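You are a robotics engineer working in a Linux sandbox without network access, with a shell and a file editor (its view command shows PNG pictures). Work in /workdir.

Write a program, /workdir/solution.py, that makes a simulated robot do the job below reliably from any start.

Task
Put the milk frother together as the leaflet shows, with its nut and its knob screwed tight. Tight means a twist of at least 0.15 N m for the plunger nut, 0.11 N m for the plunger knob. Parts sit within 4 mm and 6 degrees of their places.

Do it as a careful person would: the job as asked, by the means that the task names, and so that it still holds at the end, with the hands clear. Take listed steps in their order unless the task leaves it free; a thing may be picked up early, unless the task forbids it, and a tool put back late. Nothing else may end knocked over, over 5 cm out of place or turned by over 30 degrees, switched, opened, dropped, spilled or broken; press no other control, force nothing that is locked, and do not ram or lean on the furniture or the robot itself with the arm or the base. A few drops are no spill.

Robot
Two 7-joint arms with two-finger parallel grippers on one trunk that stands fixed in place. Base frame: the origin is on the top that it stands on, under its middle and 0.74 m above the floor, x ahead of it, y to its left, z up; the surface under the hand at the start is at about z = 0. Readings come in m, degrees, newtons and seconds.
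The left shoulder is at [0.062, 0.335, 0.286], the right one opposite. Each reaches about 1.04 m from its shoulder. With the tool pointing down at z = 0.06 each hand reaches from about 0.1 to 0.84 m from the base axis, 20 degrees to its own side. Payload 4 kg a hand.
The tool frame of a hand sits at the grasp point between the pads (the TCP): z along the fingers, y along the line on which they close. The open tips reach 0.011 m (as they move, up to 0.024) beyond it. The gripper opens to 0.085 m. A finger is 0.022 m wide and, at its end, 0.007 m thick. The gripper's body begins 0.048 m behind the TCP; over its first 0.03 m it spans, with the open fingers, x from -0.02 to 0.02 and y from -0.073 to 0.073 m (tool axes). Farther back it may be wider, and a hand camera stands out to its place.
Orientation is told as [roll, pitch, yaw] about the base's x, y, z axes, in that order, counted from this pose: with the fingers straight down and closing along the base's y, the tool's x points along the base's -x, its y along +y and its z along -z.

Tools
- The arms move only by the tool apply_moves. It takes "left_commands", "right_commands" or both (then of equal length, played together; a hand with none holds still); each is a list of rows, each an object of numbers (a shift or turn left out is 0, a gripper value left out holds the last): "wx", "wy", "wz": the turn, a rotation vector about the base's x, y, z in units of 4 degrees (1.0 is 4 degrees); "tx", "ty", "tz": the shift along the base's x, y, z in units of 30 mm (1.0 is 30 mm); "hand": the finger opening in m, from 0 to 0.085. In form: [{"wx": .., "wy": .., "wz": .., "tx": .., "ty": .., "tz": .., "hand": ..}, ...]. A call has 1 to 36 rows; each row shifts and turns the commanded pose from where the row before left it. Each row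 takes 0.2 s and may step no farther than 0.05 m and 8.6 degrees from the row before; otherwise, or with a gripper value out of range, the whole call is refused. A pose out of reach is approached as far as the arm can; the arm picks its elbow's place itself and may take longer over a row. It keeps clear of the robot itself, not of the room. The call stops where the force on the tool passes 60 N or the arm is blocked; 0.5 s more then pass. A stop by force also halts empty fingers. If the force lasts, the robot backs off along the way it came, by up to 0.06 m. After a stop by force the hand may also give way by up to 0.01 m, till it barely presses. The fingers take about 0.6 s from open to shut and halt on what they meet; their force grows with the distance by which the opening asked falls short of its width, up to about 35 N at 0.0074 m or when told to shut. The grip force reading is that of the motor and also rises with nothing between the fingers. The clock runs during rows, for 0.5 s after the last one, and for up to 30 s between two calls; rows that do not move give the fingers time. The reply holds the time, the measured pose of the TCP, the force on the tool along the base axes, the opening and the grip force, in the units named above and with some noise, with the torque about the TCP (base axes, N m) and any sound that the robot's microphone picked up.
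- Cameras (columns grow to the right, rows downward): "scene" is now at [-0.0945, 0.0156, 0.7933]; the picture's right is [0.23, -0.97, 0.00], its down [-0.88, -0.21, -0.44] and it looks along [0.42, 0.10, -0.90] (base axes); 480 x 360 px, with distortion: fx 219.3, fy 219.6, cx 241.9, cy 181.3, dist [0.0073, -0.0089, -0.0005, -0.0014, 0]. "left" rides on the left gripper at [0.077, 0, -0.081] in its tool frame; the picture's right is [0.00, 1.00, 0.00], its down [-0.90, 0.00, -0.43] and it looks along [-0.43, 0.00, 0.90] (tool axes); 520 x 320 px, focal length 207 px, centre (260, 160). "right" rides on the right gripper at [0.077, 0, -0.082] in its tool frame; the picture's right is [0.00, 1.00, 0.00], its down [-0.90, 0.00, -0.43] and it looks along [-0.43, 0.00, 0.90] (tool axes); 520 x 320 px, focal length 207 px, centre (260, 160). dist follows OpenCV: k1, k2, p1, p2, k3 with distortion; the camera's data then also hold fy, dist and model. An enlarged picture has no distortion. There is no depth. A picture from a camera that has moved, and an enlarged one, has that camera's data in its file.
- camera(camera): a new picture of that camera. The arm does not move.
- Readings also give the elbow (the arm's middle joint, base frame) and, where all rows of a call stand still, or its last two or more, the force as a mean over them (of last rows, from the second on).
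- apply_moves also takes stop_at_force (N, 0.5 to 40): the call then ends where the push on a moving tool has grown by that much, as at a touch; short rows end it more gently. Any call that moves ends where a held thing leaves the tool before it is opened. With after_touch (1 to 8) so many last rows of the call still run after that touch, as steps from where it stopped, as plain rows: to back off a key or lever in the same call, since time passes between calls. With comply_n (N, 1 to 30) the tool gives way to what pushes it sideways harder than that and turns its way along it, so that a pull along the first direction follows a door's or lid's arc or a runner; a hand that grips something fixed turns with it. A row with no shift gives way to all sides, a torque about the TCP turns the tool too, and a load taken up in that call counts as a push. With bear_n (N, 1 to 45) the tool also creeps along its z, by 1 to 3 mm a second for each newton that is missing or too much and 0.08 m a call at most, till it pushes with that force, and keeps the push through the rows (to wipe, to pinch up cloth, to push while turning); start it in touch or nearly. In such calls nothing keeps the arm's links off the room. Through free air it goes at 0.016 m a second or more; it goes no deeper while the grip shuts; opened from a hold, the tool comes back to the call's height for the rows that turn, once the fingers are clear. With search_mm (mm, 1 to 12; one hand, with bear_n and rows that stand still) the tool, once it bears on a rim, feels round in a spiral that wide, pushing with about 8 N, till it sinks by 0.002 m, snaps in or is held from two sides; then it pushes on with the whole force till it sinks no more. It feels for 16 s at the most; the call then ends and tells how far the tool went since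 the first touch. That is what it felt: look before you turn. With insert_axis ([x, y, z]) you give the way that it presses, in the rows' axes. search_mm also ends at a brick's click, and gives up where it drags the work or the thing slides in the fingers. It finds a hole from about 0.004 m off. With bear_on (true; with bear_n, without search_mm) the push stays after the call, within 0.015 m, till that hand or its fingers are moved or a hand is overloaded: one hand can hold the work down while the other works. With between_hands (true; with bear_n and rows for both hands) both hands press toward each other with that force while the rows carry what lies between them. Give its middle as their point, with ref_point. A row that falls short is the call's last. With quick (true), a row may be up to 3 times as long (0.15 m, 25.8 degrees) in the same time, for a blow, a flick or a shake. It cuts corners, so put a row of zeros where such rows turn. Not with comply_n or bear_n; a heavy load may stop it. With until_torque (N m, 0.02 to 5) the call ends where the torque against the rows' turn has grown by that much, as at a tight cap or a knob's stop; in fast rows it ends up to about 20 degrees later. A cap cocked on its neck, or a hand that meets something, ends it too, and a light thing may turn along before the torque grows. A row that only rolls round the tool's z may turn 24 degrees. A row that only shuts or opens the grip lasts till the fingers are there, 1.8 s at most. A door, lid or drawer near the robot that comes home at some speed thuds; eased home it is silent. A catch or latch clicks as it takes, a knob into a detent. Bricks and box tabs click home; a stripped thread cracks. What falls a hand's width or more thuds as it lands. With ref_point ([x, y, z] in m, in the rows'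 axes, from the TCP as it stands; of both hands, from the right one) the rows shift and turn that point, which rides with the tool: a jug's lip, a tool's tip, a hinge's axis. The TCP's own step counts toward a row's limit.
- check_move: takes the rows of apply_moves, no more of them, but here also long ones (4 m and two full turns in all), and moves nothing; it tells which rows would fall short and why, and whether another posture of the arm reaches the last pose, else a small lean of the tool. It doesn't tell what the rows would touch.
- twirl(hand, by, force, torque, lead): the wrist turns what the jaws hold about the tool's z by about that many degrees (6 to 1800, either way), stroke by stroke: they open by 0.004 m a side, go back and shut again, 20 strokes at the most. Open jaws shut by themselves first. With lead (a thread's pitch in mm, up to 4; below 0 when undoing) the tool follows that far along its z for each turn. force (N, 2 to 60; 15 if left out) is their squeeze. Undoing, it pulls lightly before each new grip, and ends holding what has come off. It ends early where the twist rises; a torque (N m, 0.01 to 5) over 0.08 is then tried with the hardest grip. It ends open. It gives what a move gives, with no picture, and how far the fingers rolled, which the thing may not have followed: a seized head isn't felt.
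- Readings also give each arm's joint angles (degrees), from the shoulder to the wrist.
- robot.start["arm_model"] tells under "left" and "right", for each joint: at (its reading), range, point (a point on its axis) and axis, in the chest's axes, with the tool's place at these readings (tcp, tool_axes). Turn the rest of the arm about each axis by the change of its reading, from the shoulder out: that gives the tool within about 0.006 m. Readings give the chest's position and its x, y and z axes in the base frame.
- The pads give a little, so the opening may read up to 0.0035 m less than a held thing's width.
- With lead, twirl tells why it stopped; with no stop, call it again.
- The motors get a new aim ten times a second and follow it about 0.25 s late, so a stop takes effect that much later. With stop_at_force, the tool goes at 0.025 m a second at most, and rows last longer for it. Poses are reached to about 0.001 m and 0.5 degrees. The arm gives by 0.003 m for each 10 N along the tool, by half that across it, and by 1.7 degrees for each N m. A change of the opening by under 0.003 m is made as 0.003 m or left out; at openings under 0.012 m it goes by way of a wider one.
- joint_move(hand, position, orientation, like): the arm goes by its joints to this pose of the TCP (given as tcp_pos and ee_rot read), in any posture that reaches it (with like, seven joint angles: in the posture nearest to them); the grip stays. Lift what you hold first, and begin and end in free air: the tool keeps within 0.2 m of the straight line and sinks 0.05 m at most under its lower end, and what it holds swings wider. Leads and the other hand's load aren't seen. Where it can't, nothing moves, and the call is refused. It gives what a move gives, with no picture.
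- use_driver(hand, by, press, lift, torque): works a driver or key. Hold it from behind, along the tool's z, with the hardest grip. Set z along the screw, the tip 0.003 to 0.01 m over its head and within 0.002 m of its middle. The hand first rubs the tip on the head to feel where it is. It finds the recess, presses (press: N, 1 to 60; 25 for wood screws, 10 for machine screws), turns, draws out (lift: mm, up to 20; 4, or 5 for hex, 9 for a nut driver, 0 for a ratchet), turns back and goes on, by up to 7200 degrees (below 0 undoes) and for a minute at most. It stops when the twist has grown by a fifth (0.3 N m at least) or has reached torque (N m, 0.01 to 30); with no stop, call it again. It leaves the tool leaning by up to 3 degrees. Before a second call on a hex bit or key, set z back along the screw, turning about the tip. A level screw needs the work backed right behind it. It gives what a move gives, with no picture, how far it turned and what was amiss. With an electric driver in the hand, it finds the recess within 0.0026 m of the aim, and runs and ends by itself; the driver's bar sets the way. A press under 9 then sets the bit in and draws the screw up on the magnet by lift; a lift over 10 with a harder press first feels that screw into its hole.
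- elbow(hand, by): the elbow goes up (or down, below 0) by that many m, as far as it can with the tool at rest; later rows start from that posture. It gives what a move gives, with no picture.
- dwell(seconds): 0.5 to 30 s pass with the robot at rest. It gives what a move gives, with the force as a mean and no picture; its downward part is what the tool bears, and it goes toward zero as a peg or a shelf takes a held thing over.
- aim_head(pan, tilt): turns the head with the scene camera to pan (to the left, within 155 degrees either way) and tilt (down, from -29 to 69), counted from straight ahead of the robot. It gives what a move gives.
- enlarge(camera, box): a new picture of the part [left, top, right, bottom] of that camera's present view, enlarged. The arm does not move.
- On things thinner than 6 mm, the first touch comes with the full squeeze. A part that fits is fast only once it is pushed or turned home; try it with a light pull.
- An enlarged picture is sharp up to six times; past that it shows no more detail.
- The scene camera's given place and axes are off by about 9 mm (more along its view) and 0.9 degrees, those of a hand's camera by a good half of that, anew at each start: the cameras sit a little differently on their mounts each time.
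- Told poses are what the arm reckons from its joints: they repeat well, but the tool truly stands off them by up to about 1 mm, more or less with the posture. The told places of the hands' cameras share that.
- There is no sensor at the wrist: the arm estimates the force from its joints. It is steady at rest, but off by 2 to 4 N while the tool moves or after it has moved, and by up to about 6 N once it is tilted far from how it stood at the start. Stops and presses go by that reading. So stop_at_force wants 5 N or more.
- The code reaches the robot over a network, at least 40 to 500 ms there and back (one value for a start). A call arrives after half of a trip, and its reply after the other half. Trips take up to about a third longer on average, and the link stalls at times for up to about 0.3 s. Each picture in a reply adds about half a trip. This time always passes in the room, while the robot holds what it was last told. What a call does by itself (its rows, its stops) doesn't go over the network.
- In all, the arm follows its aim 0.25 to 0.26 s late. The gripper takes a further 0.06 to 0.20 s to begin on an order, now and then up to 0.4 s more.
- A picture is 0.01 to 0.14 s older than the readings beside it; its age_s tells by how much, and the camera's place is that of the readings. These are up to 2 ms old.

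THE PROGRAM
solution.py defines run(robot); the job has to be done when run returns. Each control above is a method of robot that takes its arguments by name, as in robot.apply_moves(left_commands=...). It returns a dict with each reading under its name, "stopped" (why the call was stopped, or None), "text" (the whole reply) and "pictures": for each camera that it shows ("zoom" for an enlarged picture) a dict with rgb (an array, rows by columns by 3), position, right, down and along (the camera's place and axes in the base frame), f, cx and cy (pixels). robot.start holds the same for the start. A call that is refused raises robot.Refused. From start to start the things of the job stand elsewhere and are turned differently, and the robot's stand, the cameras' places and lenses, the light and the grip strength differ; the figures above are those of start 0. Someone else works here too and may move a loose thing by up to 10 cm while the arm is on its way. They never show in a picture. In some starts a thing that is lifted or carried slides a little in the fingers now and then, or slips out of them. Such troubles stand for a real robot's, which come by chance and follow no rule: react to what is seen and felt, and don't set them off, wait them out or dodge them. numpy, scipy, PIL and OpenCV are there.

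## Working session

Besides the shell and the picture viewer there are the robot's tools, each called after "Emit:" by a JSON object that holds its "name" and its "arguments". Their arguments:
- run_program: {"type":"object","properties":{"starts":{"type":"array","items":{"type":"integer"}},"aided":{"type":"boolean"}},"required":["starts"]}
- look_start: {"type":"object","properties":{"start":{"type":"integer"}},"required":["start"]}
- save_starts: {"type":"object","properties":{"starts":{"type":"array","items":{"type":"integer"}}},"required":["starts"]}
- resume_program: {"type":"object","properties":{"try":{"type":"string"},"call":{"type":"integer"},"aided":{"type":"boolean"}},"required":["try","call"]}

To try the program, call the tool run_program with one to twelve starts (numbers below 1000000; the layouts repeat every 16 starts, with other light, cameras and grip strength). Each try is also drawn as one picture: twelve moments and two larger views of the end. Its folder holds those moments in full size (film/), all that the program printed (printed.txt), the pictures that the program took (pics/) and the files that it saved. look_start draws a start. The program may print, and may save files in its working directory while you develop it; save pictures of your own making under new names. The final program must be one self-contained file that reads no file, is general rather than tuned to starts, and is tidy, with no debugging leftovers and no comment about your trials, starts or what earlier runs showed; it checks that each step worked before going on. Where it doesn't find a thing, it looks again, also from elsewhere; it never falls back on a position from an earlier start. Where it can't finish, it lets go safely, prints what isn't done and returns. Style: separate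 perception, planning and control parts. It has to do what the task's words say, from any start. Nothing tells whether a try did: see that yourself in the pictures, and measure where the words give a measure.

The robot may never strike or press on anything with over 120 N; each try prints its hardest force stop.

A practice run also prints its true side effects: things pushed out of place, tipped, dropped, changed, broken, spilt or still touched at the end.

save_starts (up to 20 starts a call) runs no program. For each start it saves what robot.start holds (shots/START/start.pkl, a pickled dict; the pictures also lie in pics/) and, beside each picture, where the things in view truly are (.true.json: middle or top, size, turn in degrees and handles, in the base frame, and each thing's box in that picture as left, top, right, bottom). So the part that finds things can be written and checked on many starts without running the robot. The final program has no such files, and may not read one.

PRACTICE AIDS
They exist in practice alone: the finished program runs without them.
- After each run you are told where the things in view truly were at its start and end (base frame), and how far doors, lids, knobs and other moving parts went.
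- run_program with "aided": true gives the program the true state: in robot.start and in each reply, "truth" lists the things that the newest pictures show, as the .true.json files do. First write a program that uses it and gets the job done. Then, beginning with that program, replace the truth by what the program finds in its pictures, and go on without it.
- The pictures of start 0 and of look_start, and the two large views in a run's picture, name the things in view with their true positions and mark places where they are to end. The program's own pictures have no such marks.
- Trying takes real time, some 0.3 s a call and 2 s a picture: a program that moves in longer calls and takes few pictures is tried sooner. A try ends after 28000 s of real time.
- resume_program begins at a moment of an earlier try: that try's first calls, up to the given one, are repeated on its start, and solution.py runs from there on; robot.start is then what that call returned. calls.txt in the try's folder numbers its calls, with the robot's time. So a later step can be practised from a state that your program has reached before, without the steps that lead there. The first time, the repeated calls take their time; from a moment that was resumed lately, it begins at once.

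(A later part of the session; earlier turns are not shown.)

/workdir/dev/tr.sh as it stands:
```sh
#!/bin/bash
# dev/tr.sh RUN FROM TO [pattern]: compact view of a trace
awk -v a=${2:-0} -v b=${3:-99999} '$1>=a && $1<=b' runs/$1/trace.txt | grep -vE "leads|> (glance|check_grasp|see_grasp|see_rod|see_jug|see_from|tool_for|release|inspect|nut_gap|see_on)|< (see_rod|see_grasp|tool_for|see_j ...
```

```bash
cd /workdir; n=$(grep -n "> attempt screw the nut" runs/029_start42/trace.txt | head -1 | cut -d: -f1); tail -n +$n runs/029_start42/trace.txt | grep -v leads | head -60 | sed -E 's/ +/ /g' | cut -c1-220; grep -h "workplace" runs/029*/trace.txt | sed -E 's/ +/ /g' | cut -c1-200
```

```text
 188 310.0 > attempt screw the nut tight .
 188 310.0 > screw_nut
 188 310.0 > hands_to_plunger
 188 310.0 < workplace [320.9 173.5 14. ] tilt 0.0 -> (right, [288.3 279.3 10. ]) cpu 7.4
 188 310.0 > out_of_jug right
 188 310.0 start reach the rod Plan(right 1 [ 62. 37. 0. 54. 0. 89. -32.])
 189 319.9 . swing right [320.9 173.5 310. ] tilt 180.0 -> None | at [321. 173.6 309.2] tilt 179.9 open 0.0373 grip 0.0 F [-1.6 0.3 -1.2] Tz -0.09 q [ 62. 37. -0. 54. 0. 90. -33.]
 190 321.1 . grip right 0.026 -> None | at [321.3 173.4 310.1] tilt 179.9 open 0.0260 grip 0.1 F [-1.6 0.4 -0.3] Tz -0.11 q [ 62. 37. -0. 53. 0. 90. -33.]
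 190 321.1 > see_jug right
 191 321.1 rim [321.8 173. 115. ] share 0.98 mount [ 0. -0. 0.] truth centre [0.303, 0.175, 0.063] yaw 86.0
 191 321.1 < see_jug -> True cpu 0.1
 191 321.1 > see_rod_in_jug right
 191 321.1 > see_rod right [321.8 173. 14. ]
 192 321.1 standing rod end [321. 173.3 14. ] moved [-0.8 0.3 -0. ] score 0.69 truth centre [0.321, 0.174, 0.089] yaw 155.0
 192 321.1 < see_rod -> [321. 173.3 14. ] cpu 0.1
 192 321.1 < see_rod_in_jug -> [321. 173.3 14. ] cpu 0.1
 192 321.1 > take right plunger with its sieves [321. 173.3 14. ] tilt 0.0 array(3, 4, 4)
 195 326.1 . go right [320.7 173.4 175. ] tilt 180.0 -> None | at [320.8 172.9 175. ] tilt 179.6 open 0.0260 grip 0.0 F [ 1.3 -2. 1.3] Tz -0.16 q [ 62. 41. -1. 72. 0. 67. -32.]
 196 328.1 . touch right 0.003 -> False | at [321. 173.6 159.9] tilt 179.9 open 0.0260 grip 0.2 F [ 0.7 -0.8 0.9] Tz -0.11 q [ 62. 42. -1. 72. 1. 66. -33.]
 197 329.4 . grip right 0 -> None | at [321.1 173.6 160. ] tilt 180.0 open 0.0055 grip 19.3 F [ 0.9 -1.1 1. ] Tz -0.12 q [ 62. 42. -1. 72. 1. 66. -33.]
 198 332.4 * truth plunger [0.32, 0.173, 0.239] 155.0 [0.066, 0.066, 0.15]
 198 332.4 * truth coarse sieve [0.32, 0.173, 0.173] -174.0 [0.068, 0.068, 0.011]
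 198 332.4 * truth fine sieve [0.32, 0.174, 0.195] -129.0 [0.068, 0.068, 0.011]
 198 332.4 * truth sieve spacer [0.32, 0.174, 0.184] 168.0 [0.018, 0.018, 0.011]
 198 332.4 * truth plunger nut [0.32, 0.173, 0.214] 123.0 [0.026, 0.026, 0.014]
 198 332.4 . go right [320.7 173.4 310. ] tilt 180.0 -> None | at [320.2 173.4 310. ] tilt 179.9 open 0.0055 grip 19.6 F [ 0.3 1.3 -1.9] Tz -0.15 q [ 62. 37. -1. 54. 1. 90. -33.]
 198 332.4 > check_grasp
 198 332.4 > see_grasp right plunger with its sieves [ -0.3 0.2 146. ] tilt 180.0
 199 332.4 held plunger with its sieves [320.2 173.3 163.2] tilt 0.1 in tool [ -0.1 -0.1 146.8] tilt 180.0 moved [-0. 0.4 -0.8] score 0.61 
 199 332.4 < see_grasp -> [ -0.1 -0.1 146.8] tilt 180.0 cpu 0.4
 199 332.4 > set_down array(1, 3)
 199 332.4 start put the plunger with its sieves down None
 199 332.4 TROUBLE no way was found to put the plunger with its sieves down
 199 332.4 TROUBLE no way was found to put the plunger with its sieves down
 199 332.4 TROUBLE no way was found to put the plunger with its sieves down
 199 332.4 > let_go
 199 332.4 > set_down
 199 332.4 start put the plunger with its sieves down None
 199 332.4 TROUBLE no way was found to put the plunger with its sieves down
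 199 332.4 > lose plunger with its sieves
 199 332.4 > visit [321.8 173. 10. ]
 199 332.4 start look round Plan(right 0 [ 65. 30. 0. 62. 0. 88. -35.])
 200 334.7 * truth plunger [0.278, 0.148, 0.259] 155.0 [0.066, 0.066, 0.15]
 200 334.7 * truth coarse sieve [0.279, 0.148, 0.193] -174.0 [0.068, 0.068, 0.011]
 200 334.7 * truth fine sieve [0.278, 0.148, 0.215] -129.0 [0.068, 0.068, 0.011]
 200 334.7 * truth sieve spacer [0.279, 0.148, 0.204] 168.0 [0.018, 0.018, 0.011]
 200 334.7 * truth plunger nut [0.278, 0.148, 0.234] 123.0 [0.026, 0.026, 0.014]
 200 334.7 . go right [278.5 148. 330. ] tilt 180.0 -> None | at [278.3 147.9 330. ] tilt 179.9 open 0.0055 grip 19.1 F [ 2.1 -1.8 -1.4] Tz -0.23 q [ 64. 30. -2. 62. 1. 88. -36.]
 200 334.7 . swing right [278.5 148. 330. ] tilt 180.0 -> None | at [278.3 147.9 330. ] tilt 179.9 open 0.0055 grip 19.1 F [ 2.1 -1.8 -1.4] Tz -0.23 q [ 64. 30. -2. 62. 1. 88. -36.]
 200 334.7 > glance . [321.8 173. 10. ] 0.35
 201 334.7 < visit -> right cpu 0.6
 201 334.7 > see_jug right
 202 334.7 rim [321.8 173.2 115. ] share 0.83 mount [-0. 0. -0.] truth centre [0.303, 0.175, 0.063] yaw 86.0
 202 334.7 < see_jug -> True cpu 0.1
 202 334.7 > see_rod_in_jug right
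 202 334.7 > see_rod right [321.8 173.2 14. ]
 203 334.7 standing rod end [318.1 168.3 14. ] moved [-3.7 -4.9 0. ] score 0.11 truth centre [0.278, 0.148, 0.259] yaw 155.0
 203 334.7 TROUBLE the tip of the rod is not in view
 203 334.7 TROUBLE the tip of the rod is not in view
 203 334.7 < rest left array(34, 4) -> Plan(left 0 [-15. 6. 0. 90. 0. 84. 15.]) cpu 0.2
 158 260.3 < workplace [320.8 105.7 14. ] tilt 0.0 -> (left, [382.3 242.5 10. ]) cpu 5.3
 209 393.1 < workplace [314.6 148.8 14. ] tilt 0.0 -> (left, [437.7 188.1 10. ]) cpu 8.5
 172 260.9 < workplace [313.2 147.7 14. ] tilt 0.0 -> (left, [437.4 188.8 10. ]) cpu 6.1
 188 310.0 < workplace [320.9 173.5 14. ] tilt 0.0 -> (right, [288.3 279.3 10. ]) cpu 7.4
 182 298.7 < workplace [265.4 187.2 14. ] tilt 0.0 -> (left, [325. 256.9 10. ]) cpu 7.5
 173 280.8 < workplace [324.7 141.4 14. ] tilt 0.0 -> (left, [438.4 191.5 10. ]) cpu 7.4
 158 271.1 < workplace [323.3 159.3 14. ] tilt 0.0 -> (left, [401.1 215.5 10. ]) cpu 13.4
 215 429.4 < workplace [313.8 147.6 14. ] tilt 0.0 -> (left, [434.3 189.2 10. ]) cpu 9.9
```

```bash
cd /workdir; for r in 36 44 47; do echo == $r; n=$(grep -n "> attempt screw the knob" runs/029_start$r/trace.txt | head -1 | cut -d: -f1); tail -n +$n runs/029_start$r/trace.txt | grep -v "leads\|truth plunger\|truth.*sieve" | head -60 | grep -E "standing|TROUBLE|start fit|see_jug|swing" | sed -E 's/ +/ /g' | cut -c1-170 | head -16; done; echo; grep -n -B25 "TROUBLE no way was found to take the nut" runs/029_start36/trace.txt | head -5
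```

```text
== 36
 448 925.5 start fit the knob Plan(left 10 [ 27. -2. 0. 115. 0. 67. 3.])
 449 935.7 . swing left [306. 201.5 274.1] tilt 179.9 -> None | at [305.6 202. 273.7] tilt 179.7 open 0.0425 grip 0.0 F [-1.2 -0.8 1.3] Tz 0.06 q [ 10. -1. -17. 114. -0. 
 451 942.9 > see_jug left
 452 942.9 standing lid [316.2 148.7 107. ] moved [ 5.9 0.3 -0. ] score 0.38 truth centre [0.315, 0.148, 0.121] yaw -129.0
 453 942.9 standing lid [312.4 149.1 107. ] moved [ 3. -0.4 0. ] score 0.29 truth centre [0.315, 0.148, 0.121] yaw -129.0
 453 942.9 TROUBLE the jug is not in view
 453 942.9 TROUBLE the jug is not in view
 453 942.9 TROUBLE the jug is not in view
 454 946.6 . swing left [372.1 150. 300. ] tilt 180.0 -> None | at [372.2 150.4 300.3] tilt 179.8 open 0.0425 grip 0.1 F [-2. -0.9 -0.7] Tz -0.07 q [ 31. 8. 1. 99. -0. 73
 455 948.0 . swing right [ 414.8 -267.5 360. ] tilt 180.0 -> None | at [ 415. -267.2 359.8] tilt 179.9 open 0.0344 grip 0.0 F [ 1. -1.5 1.2] Tz -0.23 q [ 11. 6. 2. 90. -0
 455 948.0 start fit the knob Plan(left 9 [ 27. -2. 0. 115. 0. 67. 3.])
 456 956.8 . swing left [306. 201.5 274.1] tilt 179.9 -> None | at [305.8 202. 274. ] tilt 179.9 open 0.0425 grip 0.0 F [-0.3 0.1 1.3] Tz -0.1 q [ 22. -2. -5. 114. 0. 67.
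 458 963.6 > see_jug left
 459 963.6 standing lid [316.2 148.7 107. ] moved [ 5.9 0.3 -0. ] score 0.38 truth centre [0.315, 0.148, 0.121] yaw -129.0
 460 963.6 standing lid [312.4 149.3 107. ] moved [ 3. -0.1 0. ] score 0.27 truth centre [0.315, 0.148, 0.121] yaw -129.0
 460 963.6 standing lid [459.3 74.8 97. ] moved [4.9 2.8 0. ] score 0.25 truth centre [0.315, 0.148, 0.121] yaw -129.0
== 44
 402 716.0 start fit the knob Plan(left 10 [ 27. -1. 0. 114. -0. 67. 2.])
 403 725.4 . swing left [311.5 197.3 273.7] tilt 179.7 -> None | at [311.3 197.2 273.4] tilt 179.7 open 0.0420 grip 0.1 F [ 2.1 -0.7 -0.6] Tz -0.06 q [ 12. -0. -15. 114. 
 405 732.0 > see_jug left
 406 732.0 standing lid [322.9 142.8 107. ] moved [ 4.6 -0.9 0. ] score 0.39 truth centre [0.324, 0.142, 0.121] yaw -1.0
 407 732.0 standing lid [322.4 142.5 107. ] moved [ 5.1 -0.3 0. ] score 0.39 truth centre [0.324, 0.142, 0.121] yaw -1.0
 407 732.0 standing lid [327. -32.2 97. ] moved [ 1.4 -5.6 0. ] score 0.29 truth centre [0.324, 0.142, 0.121] yaw -1.0
 407 732.0 standing lid [486.7 44.7 97. ] moved [-4.2 -4.1 -0. ] score 0.25 truth centre [0.324, 0.142, 0.121] yaw -1.0
 407 732.0 TROUBLE the jug is not in view
 407 732.0 TROUBLE the jug is not in view
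 407 732.0 TROUBLE the jug is not in view
 408 734.9 . swing left [371.9 149.9 300. ] tilt 180.0 -> None | at [371.4 150. 299.9] tilt 179.9 open 0.0420 grip 0.1 F [ 0.7 -0.8 -0.3] Tz 0.07 q [ 31. 8. 2. 99. -0. 73
 409 736.0 . swing right [ 371.9 -150.1 360. ] tilt 180.0 -> None | at [ 371.5 -149.8 359.7] tilt 179.7 open 0.0356 grip 0.0 F [-0.3 -0.7 -1.7] Tz -0.08 q [ 33. 7. 4. 90.
 409 736.0 start fit the knob Plan(left 9 [ 27. -1. 0. 114. -0. 67. 2.])
 410 744.5 . swing left [311.5 197.3 273.7] tilt 179.7 -> None | at [312.1 197.1 274.1] tilt 179.7 open 0.0420 grip 0.1 F [-0.7 -1.2 -1.6] Tz 0.02 q [ 22. -1. -5. 114. -0
 412 750.9 > see_jug left
 413 750.9 standing lid [320. 141.6 107. ] moved [ 3.6 -2.1 -0. ] score 0.19 truth centre [0.324, 0.142, 0.121] yaw -1.0
== 47
 443 976.1 start fit the knob Plan(right 10 [67. 29. 0. 73. 0. 78. -7.])
 444 986.4 . swing right [261.7 139. 274.1] tilt 179.7 -> None | at [261.5 138.9 274.3] tilt 179.7 open 0.0417 grip 0.2 F [-0.7 -0.4 0.5] Tz -0.14 q [67. 29. 0. 74. -0. 7
 446 993.3 > see_jug right
 447 993.3 standing lid [312.7 148.2 107. ] moved [0.1 5.7 0. ] score 0.40 truth centre [0.314, 0.148, 0.121] yaw 7.0
 448 993.3 standing lid [311.3 144.6 107. ] moved [-0.4 3.1 0. ] score 0.26 truth centre [0.314, 0.148, 0.121] yaw 7.0
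 448 993.3 standing lid [415.2 311.6 107. ] moved [1.7 3.6 0. ] score 0.23 truth centre [0.314, 0.148, 0.121] yaw 7.0
 448 993.3 TROUBLE the jug is not in view
 448 993.3 TROUBLE the jug is not in view
 448 993.3 TROUBLE the jug is not in view
 449 996.8 . swing left [407.6 423.1 360. ] tilt 180.0 -> None | at [407.2 422.7 360.1] tilt 179.7 open 0.0180 grip 0.0 F [-1.9 -1.8 2.1] Tz -0.07 q [-12. 6. 4. 90. -0. 8
 450 999.7 . swing right [291.3 -54.3 360. ] tilt 180.0 -> None | at [291.1 -54.3 359.8] tilt 179.9 open 0.0417 grip 0.1 F [-0.8 -0.4 0.8] Tz 0.03 q [ 47. 6. -3. 90. 0. 8
 450 999.7 start fit the knob Plan(right 8 [66. 28. 0. 76. 0. 77. 9.])
 451 1007.1 . swing right [266. 125.8 274.1] tilt 179.7 -> None | at [265.9 125.8 273.6] tilt 179.6 open 0.0417 grip 0.1 F [ 0.2 -1.7 0.4] Tz -0.02 q [65. 28. -1. 76. 0. 
 453 1013.6 > see_jug right
 454 1013.6 standing lid [312.8 148.4 107. ] moved [ 0.1 5.9 -0. ] score 0.40 truth centre [0.314, 0.148, 0.121] yaw 7.0
 455 1013.6 standing lid [312.5 147.8 107. ] moved [-1.1 4.3 -0. ] score 0.40 truth centre [0.314, 0.148, 0.121] yaw 7.0

381- 168  309.7               lying nut [239.6 -62.1  10. ] tilt 0.0 score 0.57 truth centre [0.24, -0.062, 0.017] yaw -123.0
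382- 168  309.7           < inspect -> True cpu 1.2
383- 169  314.6           . go right [238.8 -62.  240. ] tilt 179.7 -> None | at [239.2 -62.2 239.8] tilt 179.8 open 0.0453 grip 0.1 F [-1.4 -0.1  0.4] Tz -0.21 q [ 52.   7.  -5. 112.   1.  61. 153.]
384- 169  314.6           start reach the nut Plan(right 2 [ 56.   7.   0. 113.  -0.  61. 154.])
385- 170  318.4             . go right [239.6 -62.1 240. ] tilt 180.0 -> None | at [239.2 -62.3 239.7] tilt 179.8 open 0.0453 grip 0.1 F [-1.3 -0.1  0.3] Tz -0.2 q [ 52.   7.  -5. 112.   1.  61. 153.]
```

```bash
cd /workdir; W=230 dev/tr.sh 029_start36 150 200 | head -70
```

```text
 150 274.1 lying nut [239.5 -62.2 10] tilt 0.0 score 0.58 truth centre [0.24, -0.062, 0.017] yaw -123.0
 151 278.4  go right [239.4 -62.1 240] tilt 180.0 | at [240 -62.3 240.6] tilt 179.8 open 0.0453 grip 0.0 F [-0.5 -0.2 2.7] Tz 0.13 q [51 7 -5 113 1 60 153]
 151 278.4 start reach the nut Plan(right 2 [56 7 0 113 -0 61 154])
 152 282.2  go right [239.5 -62.2 240] tilt 180.0 | at [239.2 -61.6 240.4] tilt 179.8 open 0.0453 grip 0.1 F [-0.2 -0.6 2] Tz -0.06 q [52 7 -5 113 1 60 153]
 152 282.2  swing right [239.5 -62.2 240] tilt 180.0 | at [239.2 -61.6 240.4] tilt 179.8 open 0.0453 grip 0.1 F [-0.2 -0.6 2] Tz -0.06 q [52 7 -5 113 1 60 153]
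 153 283.2  grip right 0.0456 | at [239.3 -61.6 240.4] tilt 179.8 open 0.0453 grip 0.1 F [-0.2 -0.6 2] Tz -0.06 q [52 7 -5 113 1 60 153]
 155 285.8  go right [239.5 -62.2 121.5] tilt 180.0 | at [238.8 -62.8 121.2] tilt 179.9 open 0.0453 grip 0.0 F [0.2 -1 1.4] Tz 0.06 q [54 19 -2 125 1 36 153]
 156 285.8 lying nut [239.5 -62 10] tilt 0.0 score 0.58 truth centre [0.24, -0.062, 0.017] yaw -123.0
 157 290.5  go right [238.8 -62.8 240] tilt 179.9 | at [239 -63.3 239.8] tilt 179.8 open 0.0453 grip 0.1 F [-1.4 1.4 0.6] Tz -0.15 q [52 7 -4 113 0 61 154]
 157 290.5 start reach the nut Plan(right 2 [56 7 0 113 -0 61 154])
 158 294.4  go right [239.5 -62 240] tilt 180.0 | at [239.3 -62 240.3] tilt 179.8 open 0.0453 grip 0.0 F [-0.3 -0.8 0.8] Tz -0.08 q [52 7 -4 112 0 61 154]
 158 294.4  swing right [239.5 -62 240] tilt 180.0 | at [239.3 -62 240.3] tilt 179.8 open 0.0453 grip 0.0 F [-0.3 -0.8 0.8] Tz -0.08 q [52 7 -4 112 0 61 154]
 159 295.4  grip right 0.0456 | at [239.3 -62 240.4] tilt 179.8 open 0.0453 grip 0.1 F [-0.3 -0.8 0.9] Tz -0.08 q [52 7 -4 112 0 61 154]
 161 297.8  go right [239.5 -62 121.5] tilt 180.0 | at [239.7 -61.6 121.5] tilt 179.8 open 0.0453 grip 0.0 F [-0.6 -0.1 -1.1] Tz 0.05 q [54 19 -2 125 2 36 152]
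 162 297.8 lying nut [239.4 -62 10] tilt 0.0 score 0.58 truth centre [0.24, -0.062, 0.017] yaw -123.0
 163 302.2  go right [239.7 -61.6 240] tilt 179.8 | at [239.1 -61.8 240.1] tilt 179.7 open 0.0453 grip 0.1 F [-2.5 -1.1 -0.5] Tz -0.23 q [52 7 -4 113 1 60 153]
 163 302.2 start reach the nut Plan(right 2 [56 7 0 113 -0 61 154])
 164 306.0  go right [239.4 -62 240] tilt 180.0 | at [240.8 -61.9 239.7] tilt 179.8 open 0.0453 grip 0.1 F [-2.7 -1 -0.2] Tz -0.38 q [52 7 -4 113 1 60 153]
 164 306.0  swing right [239.4 -62 240] tilt 180.0 | at [240.8 -61.9 239.7] tilt 179.8 open 0.0453 grip 0.1 F [-2.7 -1 -0.2] Tz -0.38 q [52 7 -4 113 1 60 153]
 165 307.1  grip right 0.0456 | at [240.8 -61.9 239.7] tilt 179.8 open 0.0453 grip 0.0 F [-2.8 -1 -0.2] Tz -0.38 q [52 7 -4 113 1 60 153]
 167 309.7  go right [239.4 -62 121.5] tilt 180.0 | at [238.8 -62 121.3] tilt 179.7 open 0.0453 grip 0.2 F [0.5 -0.3 2.2] Tz -0.13 q [54 19 -3 124 1 37 153]
 168 309.7 lying nut [239.6 -62.1 10] tilt 0.0 score 0.57 truth centre [0.24, -0.062, 0.017] yaw -123.0
 169 314.6  go right [238.8 -62 240] tilt 179.7 | at [239.2 -62.2 239.8] tilt 179.8 open 0.0453 grip 0.1 F [-1.4 -0.1 0.4] Tz -0.21 q [52 7 -5 112 1 61 153]
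 169 314.6 start reach the nut Plan(right 2 [56 7 0 113 -0 61 154])
 170 318.4  go right [239.6 -62.1 240] tilt 180.0 | at [239.2 -62.3 239.7] tilt 179.8 open 0.0453 grip 0.1 F [-1.3 -0.1 0.3] Tz -0.2 q [52 7 -5 112 1 61 153]
 170 318.4  swing right [239.6 -62.1 240] tilt 180.0 | at [239.2 -62.3 239.7] tilt 179.8 open 0.0453 grip 0.1 F [-1.3 -0.1 0.3] Tz -0.2 q [52 7 -5 112 1 61 153]
 171 319.4  grip right 0.0456 | at [239.2 -62.3 239.7] tilt 179.8 open 0.0453 grip 0.1 F [-1.3 -0.1 0.4] Tz -0.2 q [52 7 -5 112 1 61 153]
 173 321.9  go right [239.6 -62.1 121.5] tilt 180.0 | at [239.7 -61.4 121.7] tilt 179.9 open 0.0453 grip 0.0 F [-0.4 -1.3 1.9] Tz -0.06 q [54 19 -3 125 2 36 152]
 174 321.9 lying nut [239.4 -62 10] tilt 0.0 score 0.57 truth centre [0.24, -0.062, 0.017] yaw -123.0
 175 326.7  go right [239.7 -61.4 240] tilt 179.9 | at [239.6 -62.2 240] tilt 179.9 open 0.0453 grip 0.1 F [-0.2 -0.1 0.7] Tz 0.0 q [52 7 -5 113 1 60 153]
 175 326.7 start reach the nut Plan(right 2 [56 7 0 113 -0 61 154])
 176 330.6  go right [239.4 -62 240] tilt 180.0 | at [239.5 -62 239.9] tilt 179.9 open 0.0453 grip 0.0 F [-0.2 -0.2 0.6] Tz 0.0 q [52 7 -5 113 1 61 153]
 176 330.6  swing right [239.4 -62 240] tilt 180.0 | at [239.5 -62 239.9] tilt 179.9 open 0.0453 grip 0.0 F [-0.2 -0.2 0.6] Tz 0.0 q [52 7 -5 113 1 61 153]
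 177 331.7  grip right 0.0456 | at [239.5 -62 239.8] tilt 179.9 open 0.0453 grip 0.0 F [-0.2 -0.1 0.6] Tz 0.01 q [52 7 -5 113 1 61 153]
 179 334.3  go right [239.4 -62 121.5] tilt 180.0 | at [239.3 -61.6 121.3] tilt 179.7 open 0.0453 grip 0.1 F [1.5 -1.2 0.9] Tz 0.02 q [53 19 -3 125 1 36 153]
 180 334.3 lying nut [239.4 -62.2 10] tilt 0.0 score 0.57 truth centre [0.24, -0.062, 0.017] yaw -123.0
 181 339.3  go right [239.3 -61.6 240] tilt 179.7 | at [239.1 -62 240.8] tilt 179.6 open 0.0453 grip 0.1 F [-1.1 -0.4 1.2] Tz -0.09 q [51 7 -5 113 0 61 154]
 181 339.3 TROUBLE no way was found to take the nut
 181 339.3 TROUBLE no way was found to take the nut
 181 339.3 TROUBLE no way was found to take the nut
 181 339.3 TROUBLE no way was found to take the nut
 181 339.3 > let_go
 181 339.3 < rest left array(34, 4) -> Plan(left 1 [10 -4 0 112 0 72 -10]) cpu 0.2
 181 339.3 start rest Plan(left 1 [10 -4 0 112 0 72 -10])
 182 341.2  swing left [326.2 283.1 300] tilt 180.0 | at [326.6 283.4 300.8] tilt 179.9 open 0.0319 grip 0.1 F [0.2 0 1] Tz 0.03 q [16 -4 6 112 0 72 -10]
 182 341.2 < rest right array(34, 4) -> Plan(right 1 [30 8 0 99 0 73 150]) cpu 0.2
 182 341.2 start rest Plan(right 1 [30 8 0 99 0 73 150])
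 183 343.6  swing right [372.1 -150 300] tilt 180.0 | at [372.1 -150.4 300.3] tilt 180.0 open 0.0453 grip 0.0 F [0.4 -0.7 0.8] Tz 0.01 q [30 8 0 99 0 73 150]
 183 343.6 > onto_rod nut
 183 343.6 > fetch nut
 183 343.6 > pick nut (left, right)
 183 343.6 > approach nut (left, right)
 183 343.6 < rest right array(680, 4) -> Plan(right 4 [10 6 0 90 0 84 110]) cpu 0.4
 183 343.6 start make room Plan(right 4 [10 6 0 90 0 84 110])
 184 350.2  swing right [414.8 -267.5 360] tilt 180.0 | at [414.8 -267.2 360.3] tilt 179.9 open 0.0453 grip 0.0 F [-0.3 -1.3 -1] Tz -0.04 q [14 6 4 90 -0 84 111]
 184 350.2 start reach the nut Plan(left 3 [65 20 0 94 0 65 25])
 185 353.6  swing left [239.4 -62.2 240] tilt 180.0 | at [239.1 -62.4 239.9] tilt 179.8 open 0.0319 grip 0.2 F [0 1.3 1.2] Tz 0.08 q [64 20 -2 94 1 66 24]
 186 354.8  grip left 0.0456 | at [239.1 -62.2 240.1] tilt 179.9 open 0.0459 grip 0.0 F [0.4 1.3 1.2] Tz 0.1 q [64 20 -2 94 1 66 24]
 188 357.4  go left [239.4 -62.2 121.5] tilt 180.0 | at [239.1 -62 121.6] tilt 179.8 open 0.0459 grip 0.1 F [-1.1 -0.8 3] Tz -0.09 q [63 30 -3 105 2 46 23]
 189 357.4 lying nut [240.2 -61.2 10] tilt 0.0 score 0.61 truth centre [0.24, -0.062, 0.017] yaw -123.0
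 189 357.4 < approach -> (left, Plan(left 1 [65 20 0 95 0 65 10])) cpu 6.4
 189 357.4 > take left nut [240.2 -61.2 10] tilt 0.0 array(3, 4, 4)
 192 365.2  go left [240.2 -61.2 51.5] tilt 180.0 | at [240.5 -61.3 51.4] tilt 179.7 open 0.0459 grip 0.1 F [-0.3 0.5 3.4] Tz 0.06 q [66 37 2 108 -2 35 11]
 193 367.3  touch left 0.003 -> False | at [239.6 -61.6 36.5] tilt 179.7 open 0.0459 grip 0.0 F [-0.7 0.7 2] Tz 0.05 q [66 39 1 109 -2 32 12]
 194 369.2  grip left 0 | at [239.5 -61.4 36.4] tilt 179.7 open 0.0251 grip 27.2 F [-2.7 0.1 2.1] Tz 0.02 q [66 39 1 109 -2 32 12]
 195 373.0 * truth plunger nut [0.24, -0.062, 0.22] -122.0 [0.026, 0.026, 0.014]
 195 373.0  go left [240.2 -61.2 240] tilt 180.0 | at [240.4 -61.4 240.1] tilt 179.9 open 0.0251 grip 26.6 F [-2.4 1.8 1.1] Tz 0.02 q [67 20 2 95 -1 65 11]
 196 373.0 held nut [240.6 -61.3 213.8] tilt 0.2 in tool [-0.1 -0.2 26.3] tilt 179.7 moved [-0.6 -0.2 0.1] score 0.73 truth centre [0.24, -0.062, 0.22] yaw -122.0
 196 373.0 < fetch -> left cpu 7.3
 196 373.0 > start_on_rod
```

```bash
cd /workdir; for r in 35 36 37 43 44 46 47; do echo == $r; n=$(grep -n "> turn_knob_tight" runs/029_start$r/trace.txt | cut -d: -f1); tail -n +$n runs/029_start$r/trace.txt | grep -E "\. (spin|grip|upthrust)" | sed -E 's/ +/ /g; s/ q \[.*//; s/-> None//' | awk 'NR<=2{print} {a=b;b=c;c=d;d=$0} END{print a; print b; print c}' | cut -c1-150; done; for r in 35 36 37 43 44 46 47; do echo -n "$r: "; awk '/> screw_knob/{on=1} on && /truth plunger \[/{p=$(NF-3)} on && /truth plunger knob/{k=$(NF-3)} on && /< see_knob_round/{printf "%s/%d ", $(NF-2), (p-k+720)%360}' runs/029_start$r/trace.txt; echo; done
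```

```text
== 35
 475 922.4 . upthrust right -> -1.1 | at [325.3 110.8 193.9] tilt 180.0 open 0.0420 grip 0.0 F [ 0.9 0.6 -1.1] Tz 0.07
 476 923.7 . grip right 0.015  | at [325.4 110.7 193.9] tilt 180.0 open 0.0273 grip 27.5 F [ 1.3 0.5 -0.8] Tz 0.09
 485 933.8 . upthrust right -> 18.9 | at [325.6 111.6 193.7] tilt 179.5 open 0.0273 grip 27.9 F [-0.2 -3.2 18.9] Tz 0.11
 486 936.2 . spin right -45  | at [326. 112.9 193.9] tilt 179.3 open 0.0273 grip 28.7 F [-0.1 -0.6 17.3] Tz 0.37
 487 937.9 . grip right 0.042  | at [325.8 112.8 193.9] tilt 179.4 open 0.0420 grip 0.1 F [ 0.7 0.5 -1. ] Tz 0.17
== 36
 567 1215.0 . upthrust left -> 1.2 | at [321. 152.9 193.9] tilt 179.8 open 0.0415 grip 0.1 F [-1.4 -0.4 1.2] Tz 0.02
 568 1216.5 . grip left 0.015  | at [320.9 152.9 193.9] tilt 179.8 open 0.0273 grip 26.3 F [-1.4 -0.4 1.1] Tz 0.0
 575 1225.2 . upthrust left -> 22.1 | at [321.6 152.1 193.7] tilt 179.9 open 0.0273 grip 27.0 F [-4.6 1.1 22.1] Tz 0.02
 576 1228.0 . spin left -45  | at [323.6 151.4 192.5] tilt 179.7 open 0.0267 grip 26.5 F [-0.8 -0.8 15. ] Tz 0.21
 577 1229.7 . grip left 0.042  | at [323.5 151.4 192.4] tilt 179.7 open 0.0418 grip 0.1 F [ 0.2 -2.5 -0.9] Tz 0.01
== 37
 495 907.2 . upthrust right -> -1.4 | at [310.5 150.4 193.4] tilt 179.9 open 0.0423 grip 0.1 F [ 0.2 2.8 -1.4] Tz -0.04
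 496 908.4 . grip right 0.015  | at [310.5 150.4 193.4] tilt 179.9 open 0.0272 grip 23.3 F [ 1.3 2.1 -2.2] Tz -0.02
 507 919.8 . upthrust right -> 19 | at [311. 152.3 193.5] tilt 179.5 open 0.0272 grip 23.6 F [-1.5 -1.5 19. ] Tz -0.01
 508 922.2 . spin right -45  | at [311.3 152.8 191.8] tilt 179.6 open 0.0269 grip 23.8 F [ 0.5 -0.2 15.4] Tz 0.08
 509 923.8 . grip right 0.042  | at [311.1 152.5 191.7] tilt 179.7 open 0.0420 grip 0.1 F [ 0.8 1.1 -1.3] Tz -0.07
== 43
 499 915.3 . upthrust right -> -3.2 | at [265. 201. 193.5] tilt 179.6 open 0.0424 grip 0.0 F [ 1.8 -1. -3.2] Tz 0.0
 500 916.4 . grip right 0.015  | at [265. 201. 193.6] tilt 179.6 open 0.0273 grip 23.4 F [ 2.3 -1.3 -3. ] Tz -0.01
 513 929.6 . upthrust right -> 16.7 | at [265.7 202.1 193.1] tilt 179.3 open 0.0273 grip 23.0 F [ 1.3 -5.5 16.7] Tz 0.15
 514 932.0 . spin right -45  | at [265.8 204.4 192.8] tilt 179.3 open 0.0273 grip 22.3 F [ 0.7 -0.8 15. ] Tz 0.13
 515 933.5 . grip right 0.042  | at [265.6 204.4 192.8] tilt 179.4 open 0.0420 grip 0.0 F [ 0.6 -1.1 -4.1] Tz 0.02
== 44
 529 992.7 . upthrust left -> -3.7 | at [325.5 147.5 193.5] tilt 179.8 open 0.0420 grip 0.0 F [ 1.1 -0.2 -3.7] Tz -0.05
 530 993.8 . grip left 0.015  | at [325.4 147.4 193.6] tilt 179.9 open 0.0268 grip 38.3 F [ 0.4 0. -1.9] Tz -0.05
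 535 999.0 . upthrust left -> 16.9 | at [325.5 146.7 193.5] tilt 179.6 open 0.0268 grip 38.8 F [-3.3 3.1 16.9] Tz -0.04
 536 1001.4 . spin left -45  | at [327.4 145.8 193.4] tilt 179.2 open 0.0268 grip 38.9 F [-1.3 -0.4 15.1] Tz 0.19
 537 1003.0 . grip left 0.042  | at [327.3 145.9 193.4] tilt 179.3 open 0.0424 grip 0.1 F [-1.4 0.5 -1.1] Tz 0.02
== 46
 471 941.8 . upthrust right -> -1.1 | at [331.9 169.7 194.5] tilt 179.9 open 0.0420 grip 0.0 F [ 0. 1.8 -1.1] Tz 0.14
 472 943.7 . grip right 0.015  | at [332.1 170.4 199.5] tilt 179.6 open 0.0172 grip 9.9 F [-2.4 0.6 7.1] Tz 0.04
 481 954.0 . upthrust right -> 19.1 | at [332.1 171.1 199.4] tilt 179.2 open 0.0172 grip 8.7 F [-2.9 -1.8 19.1] Tz 0.04
 482 956.5 . spin right -45  | at [334.4 170.9 199.3] tilt 178.9 open 0.0172 grip 10.0 F [-0.2 -2.1 18.6] Tz 0.13
 483 958.6 . grip right 0.042  | at [334.8 170.6 201.1] tilt 179.0 open 0.0420 grip 0.1 F [-1.1 0.8 -0.9] Tz 0.2
== 47
 546 1244.5 . upthrust right -> 0.4 | at [309.2 153.3 193.2] tilt 179.9 open 0.0417 grip 0.0 F [0. 0.1 0.4] Tz -0.06
 547 1245.9 . grip right 0.015  | at [309.3 153.3 193.2] tilt 180.0 open 0.0264 grip 23.4 F [ 0. -0.2 0.7] Tz -0.07
 554 1256.0 . upthrust right -> 19.7 | at [309.8 154.6 193.2] tilt 179.6 open 0.0264 grip 24.0 F [-1.1 -4.3 19.7] Tz -0.07
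 555 1258.7 . spin right -45  | at [310. 155.8 192.5] tilt 179.4 open 0.0269 grip 23.5 F [-0.4 -1.8 16.3] Tz 0.06
 556 1260.7 . grip right 0.042  | at [309.7 155.7 192.5] tilt 179.5 open 0.0417 grip 0.1 F [-0.2 -1.9 0.3] Tz -0.11
35: 156.9]/252 156.9]/182 155.9]/111 154.5]/46 154.5]/342 153.4]/277 153.4]/0 153.2]/4 
36: 157.9]/40 ]/348 156.2]/305 155.4]/252 154.7]/206 153.7]/131 153.9]/136 153.7]/138 
37: 157.3]/151 156.3]/82 155.3]/17 154.5]/317 153.5]/245 ]/176 152.8]/257 152.7]/258 
43: 156.4]/271 156.3]/206 155.2]/144 154.7]/77 153.9]/15 152.8]/304 152.6]/23 152.7]/23 
44: 157.5]/93 156.6]/49 155.5]/358 154.8]/311 ]/265 ]/175 ]/179 153.1]/181 
46: 157.2]/331 156.8]/268 155.8]/202 155.3]/140 154.2]/73 153.3]/12 153.6]/69 
47: 157.4]/70 156.6]/5 155.8]/301 154.9]/233 154.1]/167 153.4]/94 153.2]/170 ]/171 
```

```bash
cd /workdir; sed -n 30,80p dev/ld.py; cat /tmp/ed.py; grep -h -B1 "< see_on_rod" runs/029*/trace.txt | grep standing | awk '{print $4,$5,$(NF-8)}' | sed -E 's/\[.* / /' | sort | awk '{a[$1]=a[$1]" "$NF} END{for(k in a) print k,a[k]}'; grep -h -B1 "< see_on_rod" runs/029*/trace.txt | grep standing | grep -o "standing [a-z]* \|score [0-9.]*" | paste - - | awk '{a[$2]=a[$2]" "$4} END{for(k in a) print k,a[k]}'
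```

```text
        print(name,side,(origin(m)*1e3).round(1),((c-tp)*1e3).round(1),round(sh,2),[int((handle_bearing(v,c-.105*UP)-np.degrees(np.arctan2(jug[1,0],jug[0,0]))+180)%360-180) for v in [views]])
    pickle.dump(M,open(f,'wb')); return M
import json,re
def pic(run,n,name='zoom'):
    b=f'/workdir/runs/{run}/pics/%03d_{name}'%n; d=json.load(open(b+'.json')); d['rgb']=cv2.imread(b+'.png')[:,:,::-1]
    return d
def first_truth(run):
    T={}
    for l in open(f'/workdir/runs/{run}/trace.txt'):
        m=re.search(r'\* truth (.*?) (\[.*?\]) (\S+) (\[.*\])',l)
        if m and m.group(1) not in T: T[m.group(1)]=dict(name=m.group(1),centre=eval(m.group(2)),yaw=float(m.group(3)),size=eval(m.group(4)))
    return T
import re,sys
def sub(f,a,b,n=1):
    p='/workdir/'+f; s=open(p).read()
    assert s.count(a)>=1, ('missing',f,a[:70])
    assert n==0 or s.count(a)==n, ('count',s.count(a),f,a[:70])
    open(p,'w').write(s.replace(a,b))
def cut(f,a,b,new):
    "replace from a up to (not including) b"
    p='/workdir/'+f; s=open(p).read(); i=s.index(a); j=s.index(b,i) if b else len(s)
    open(p,'w').write(s[:i]+new+s[j:])
spacer  score score score score score score score score score score score
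nut  score score score score score score score score score
lid  score score score score score score score
coarse  score score score score score score score score score score score
fine  score score score score score score score score score score
spacer  0.51 0.50 0.50 0.55 0.58 0.50 0.58 0.50 0.00 0.52 0.42
nut  0.42 0.39 0.33 0.48 0.45 0.41 0.36 0.43 0.35
lid  0.68 0.59 0.58 0.57 0.51 0.62 0.49
coarse  0.63 0.56 0.55 0.62 0.61 0.59 0.60 0.55 0.60 0.58 0.63
fine  0.52 0.50 0.33 0.51 0.53 0.52 0.50 0.31 0.56 0.50
```

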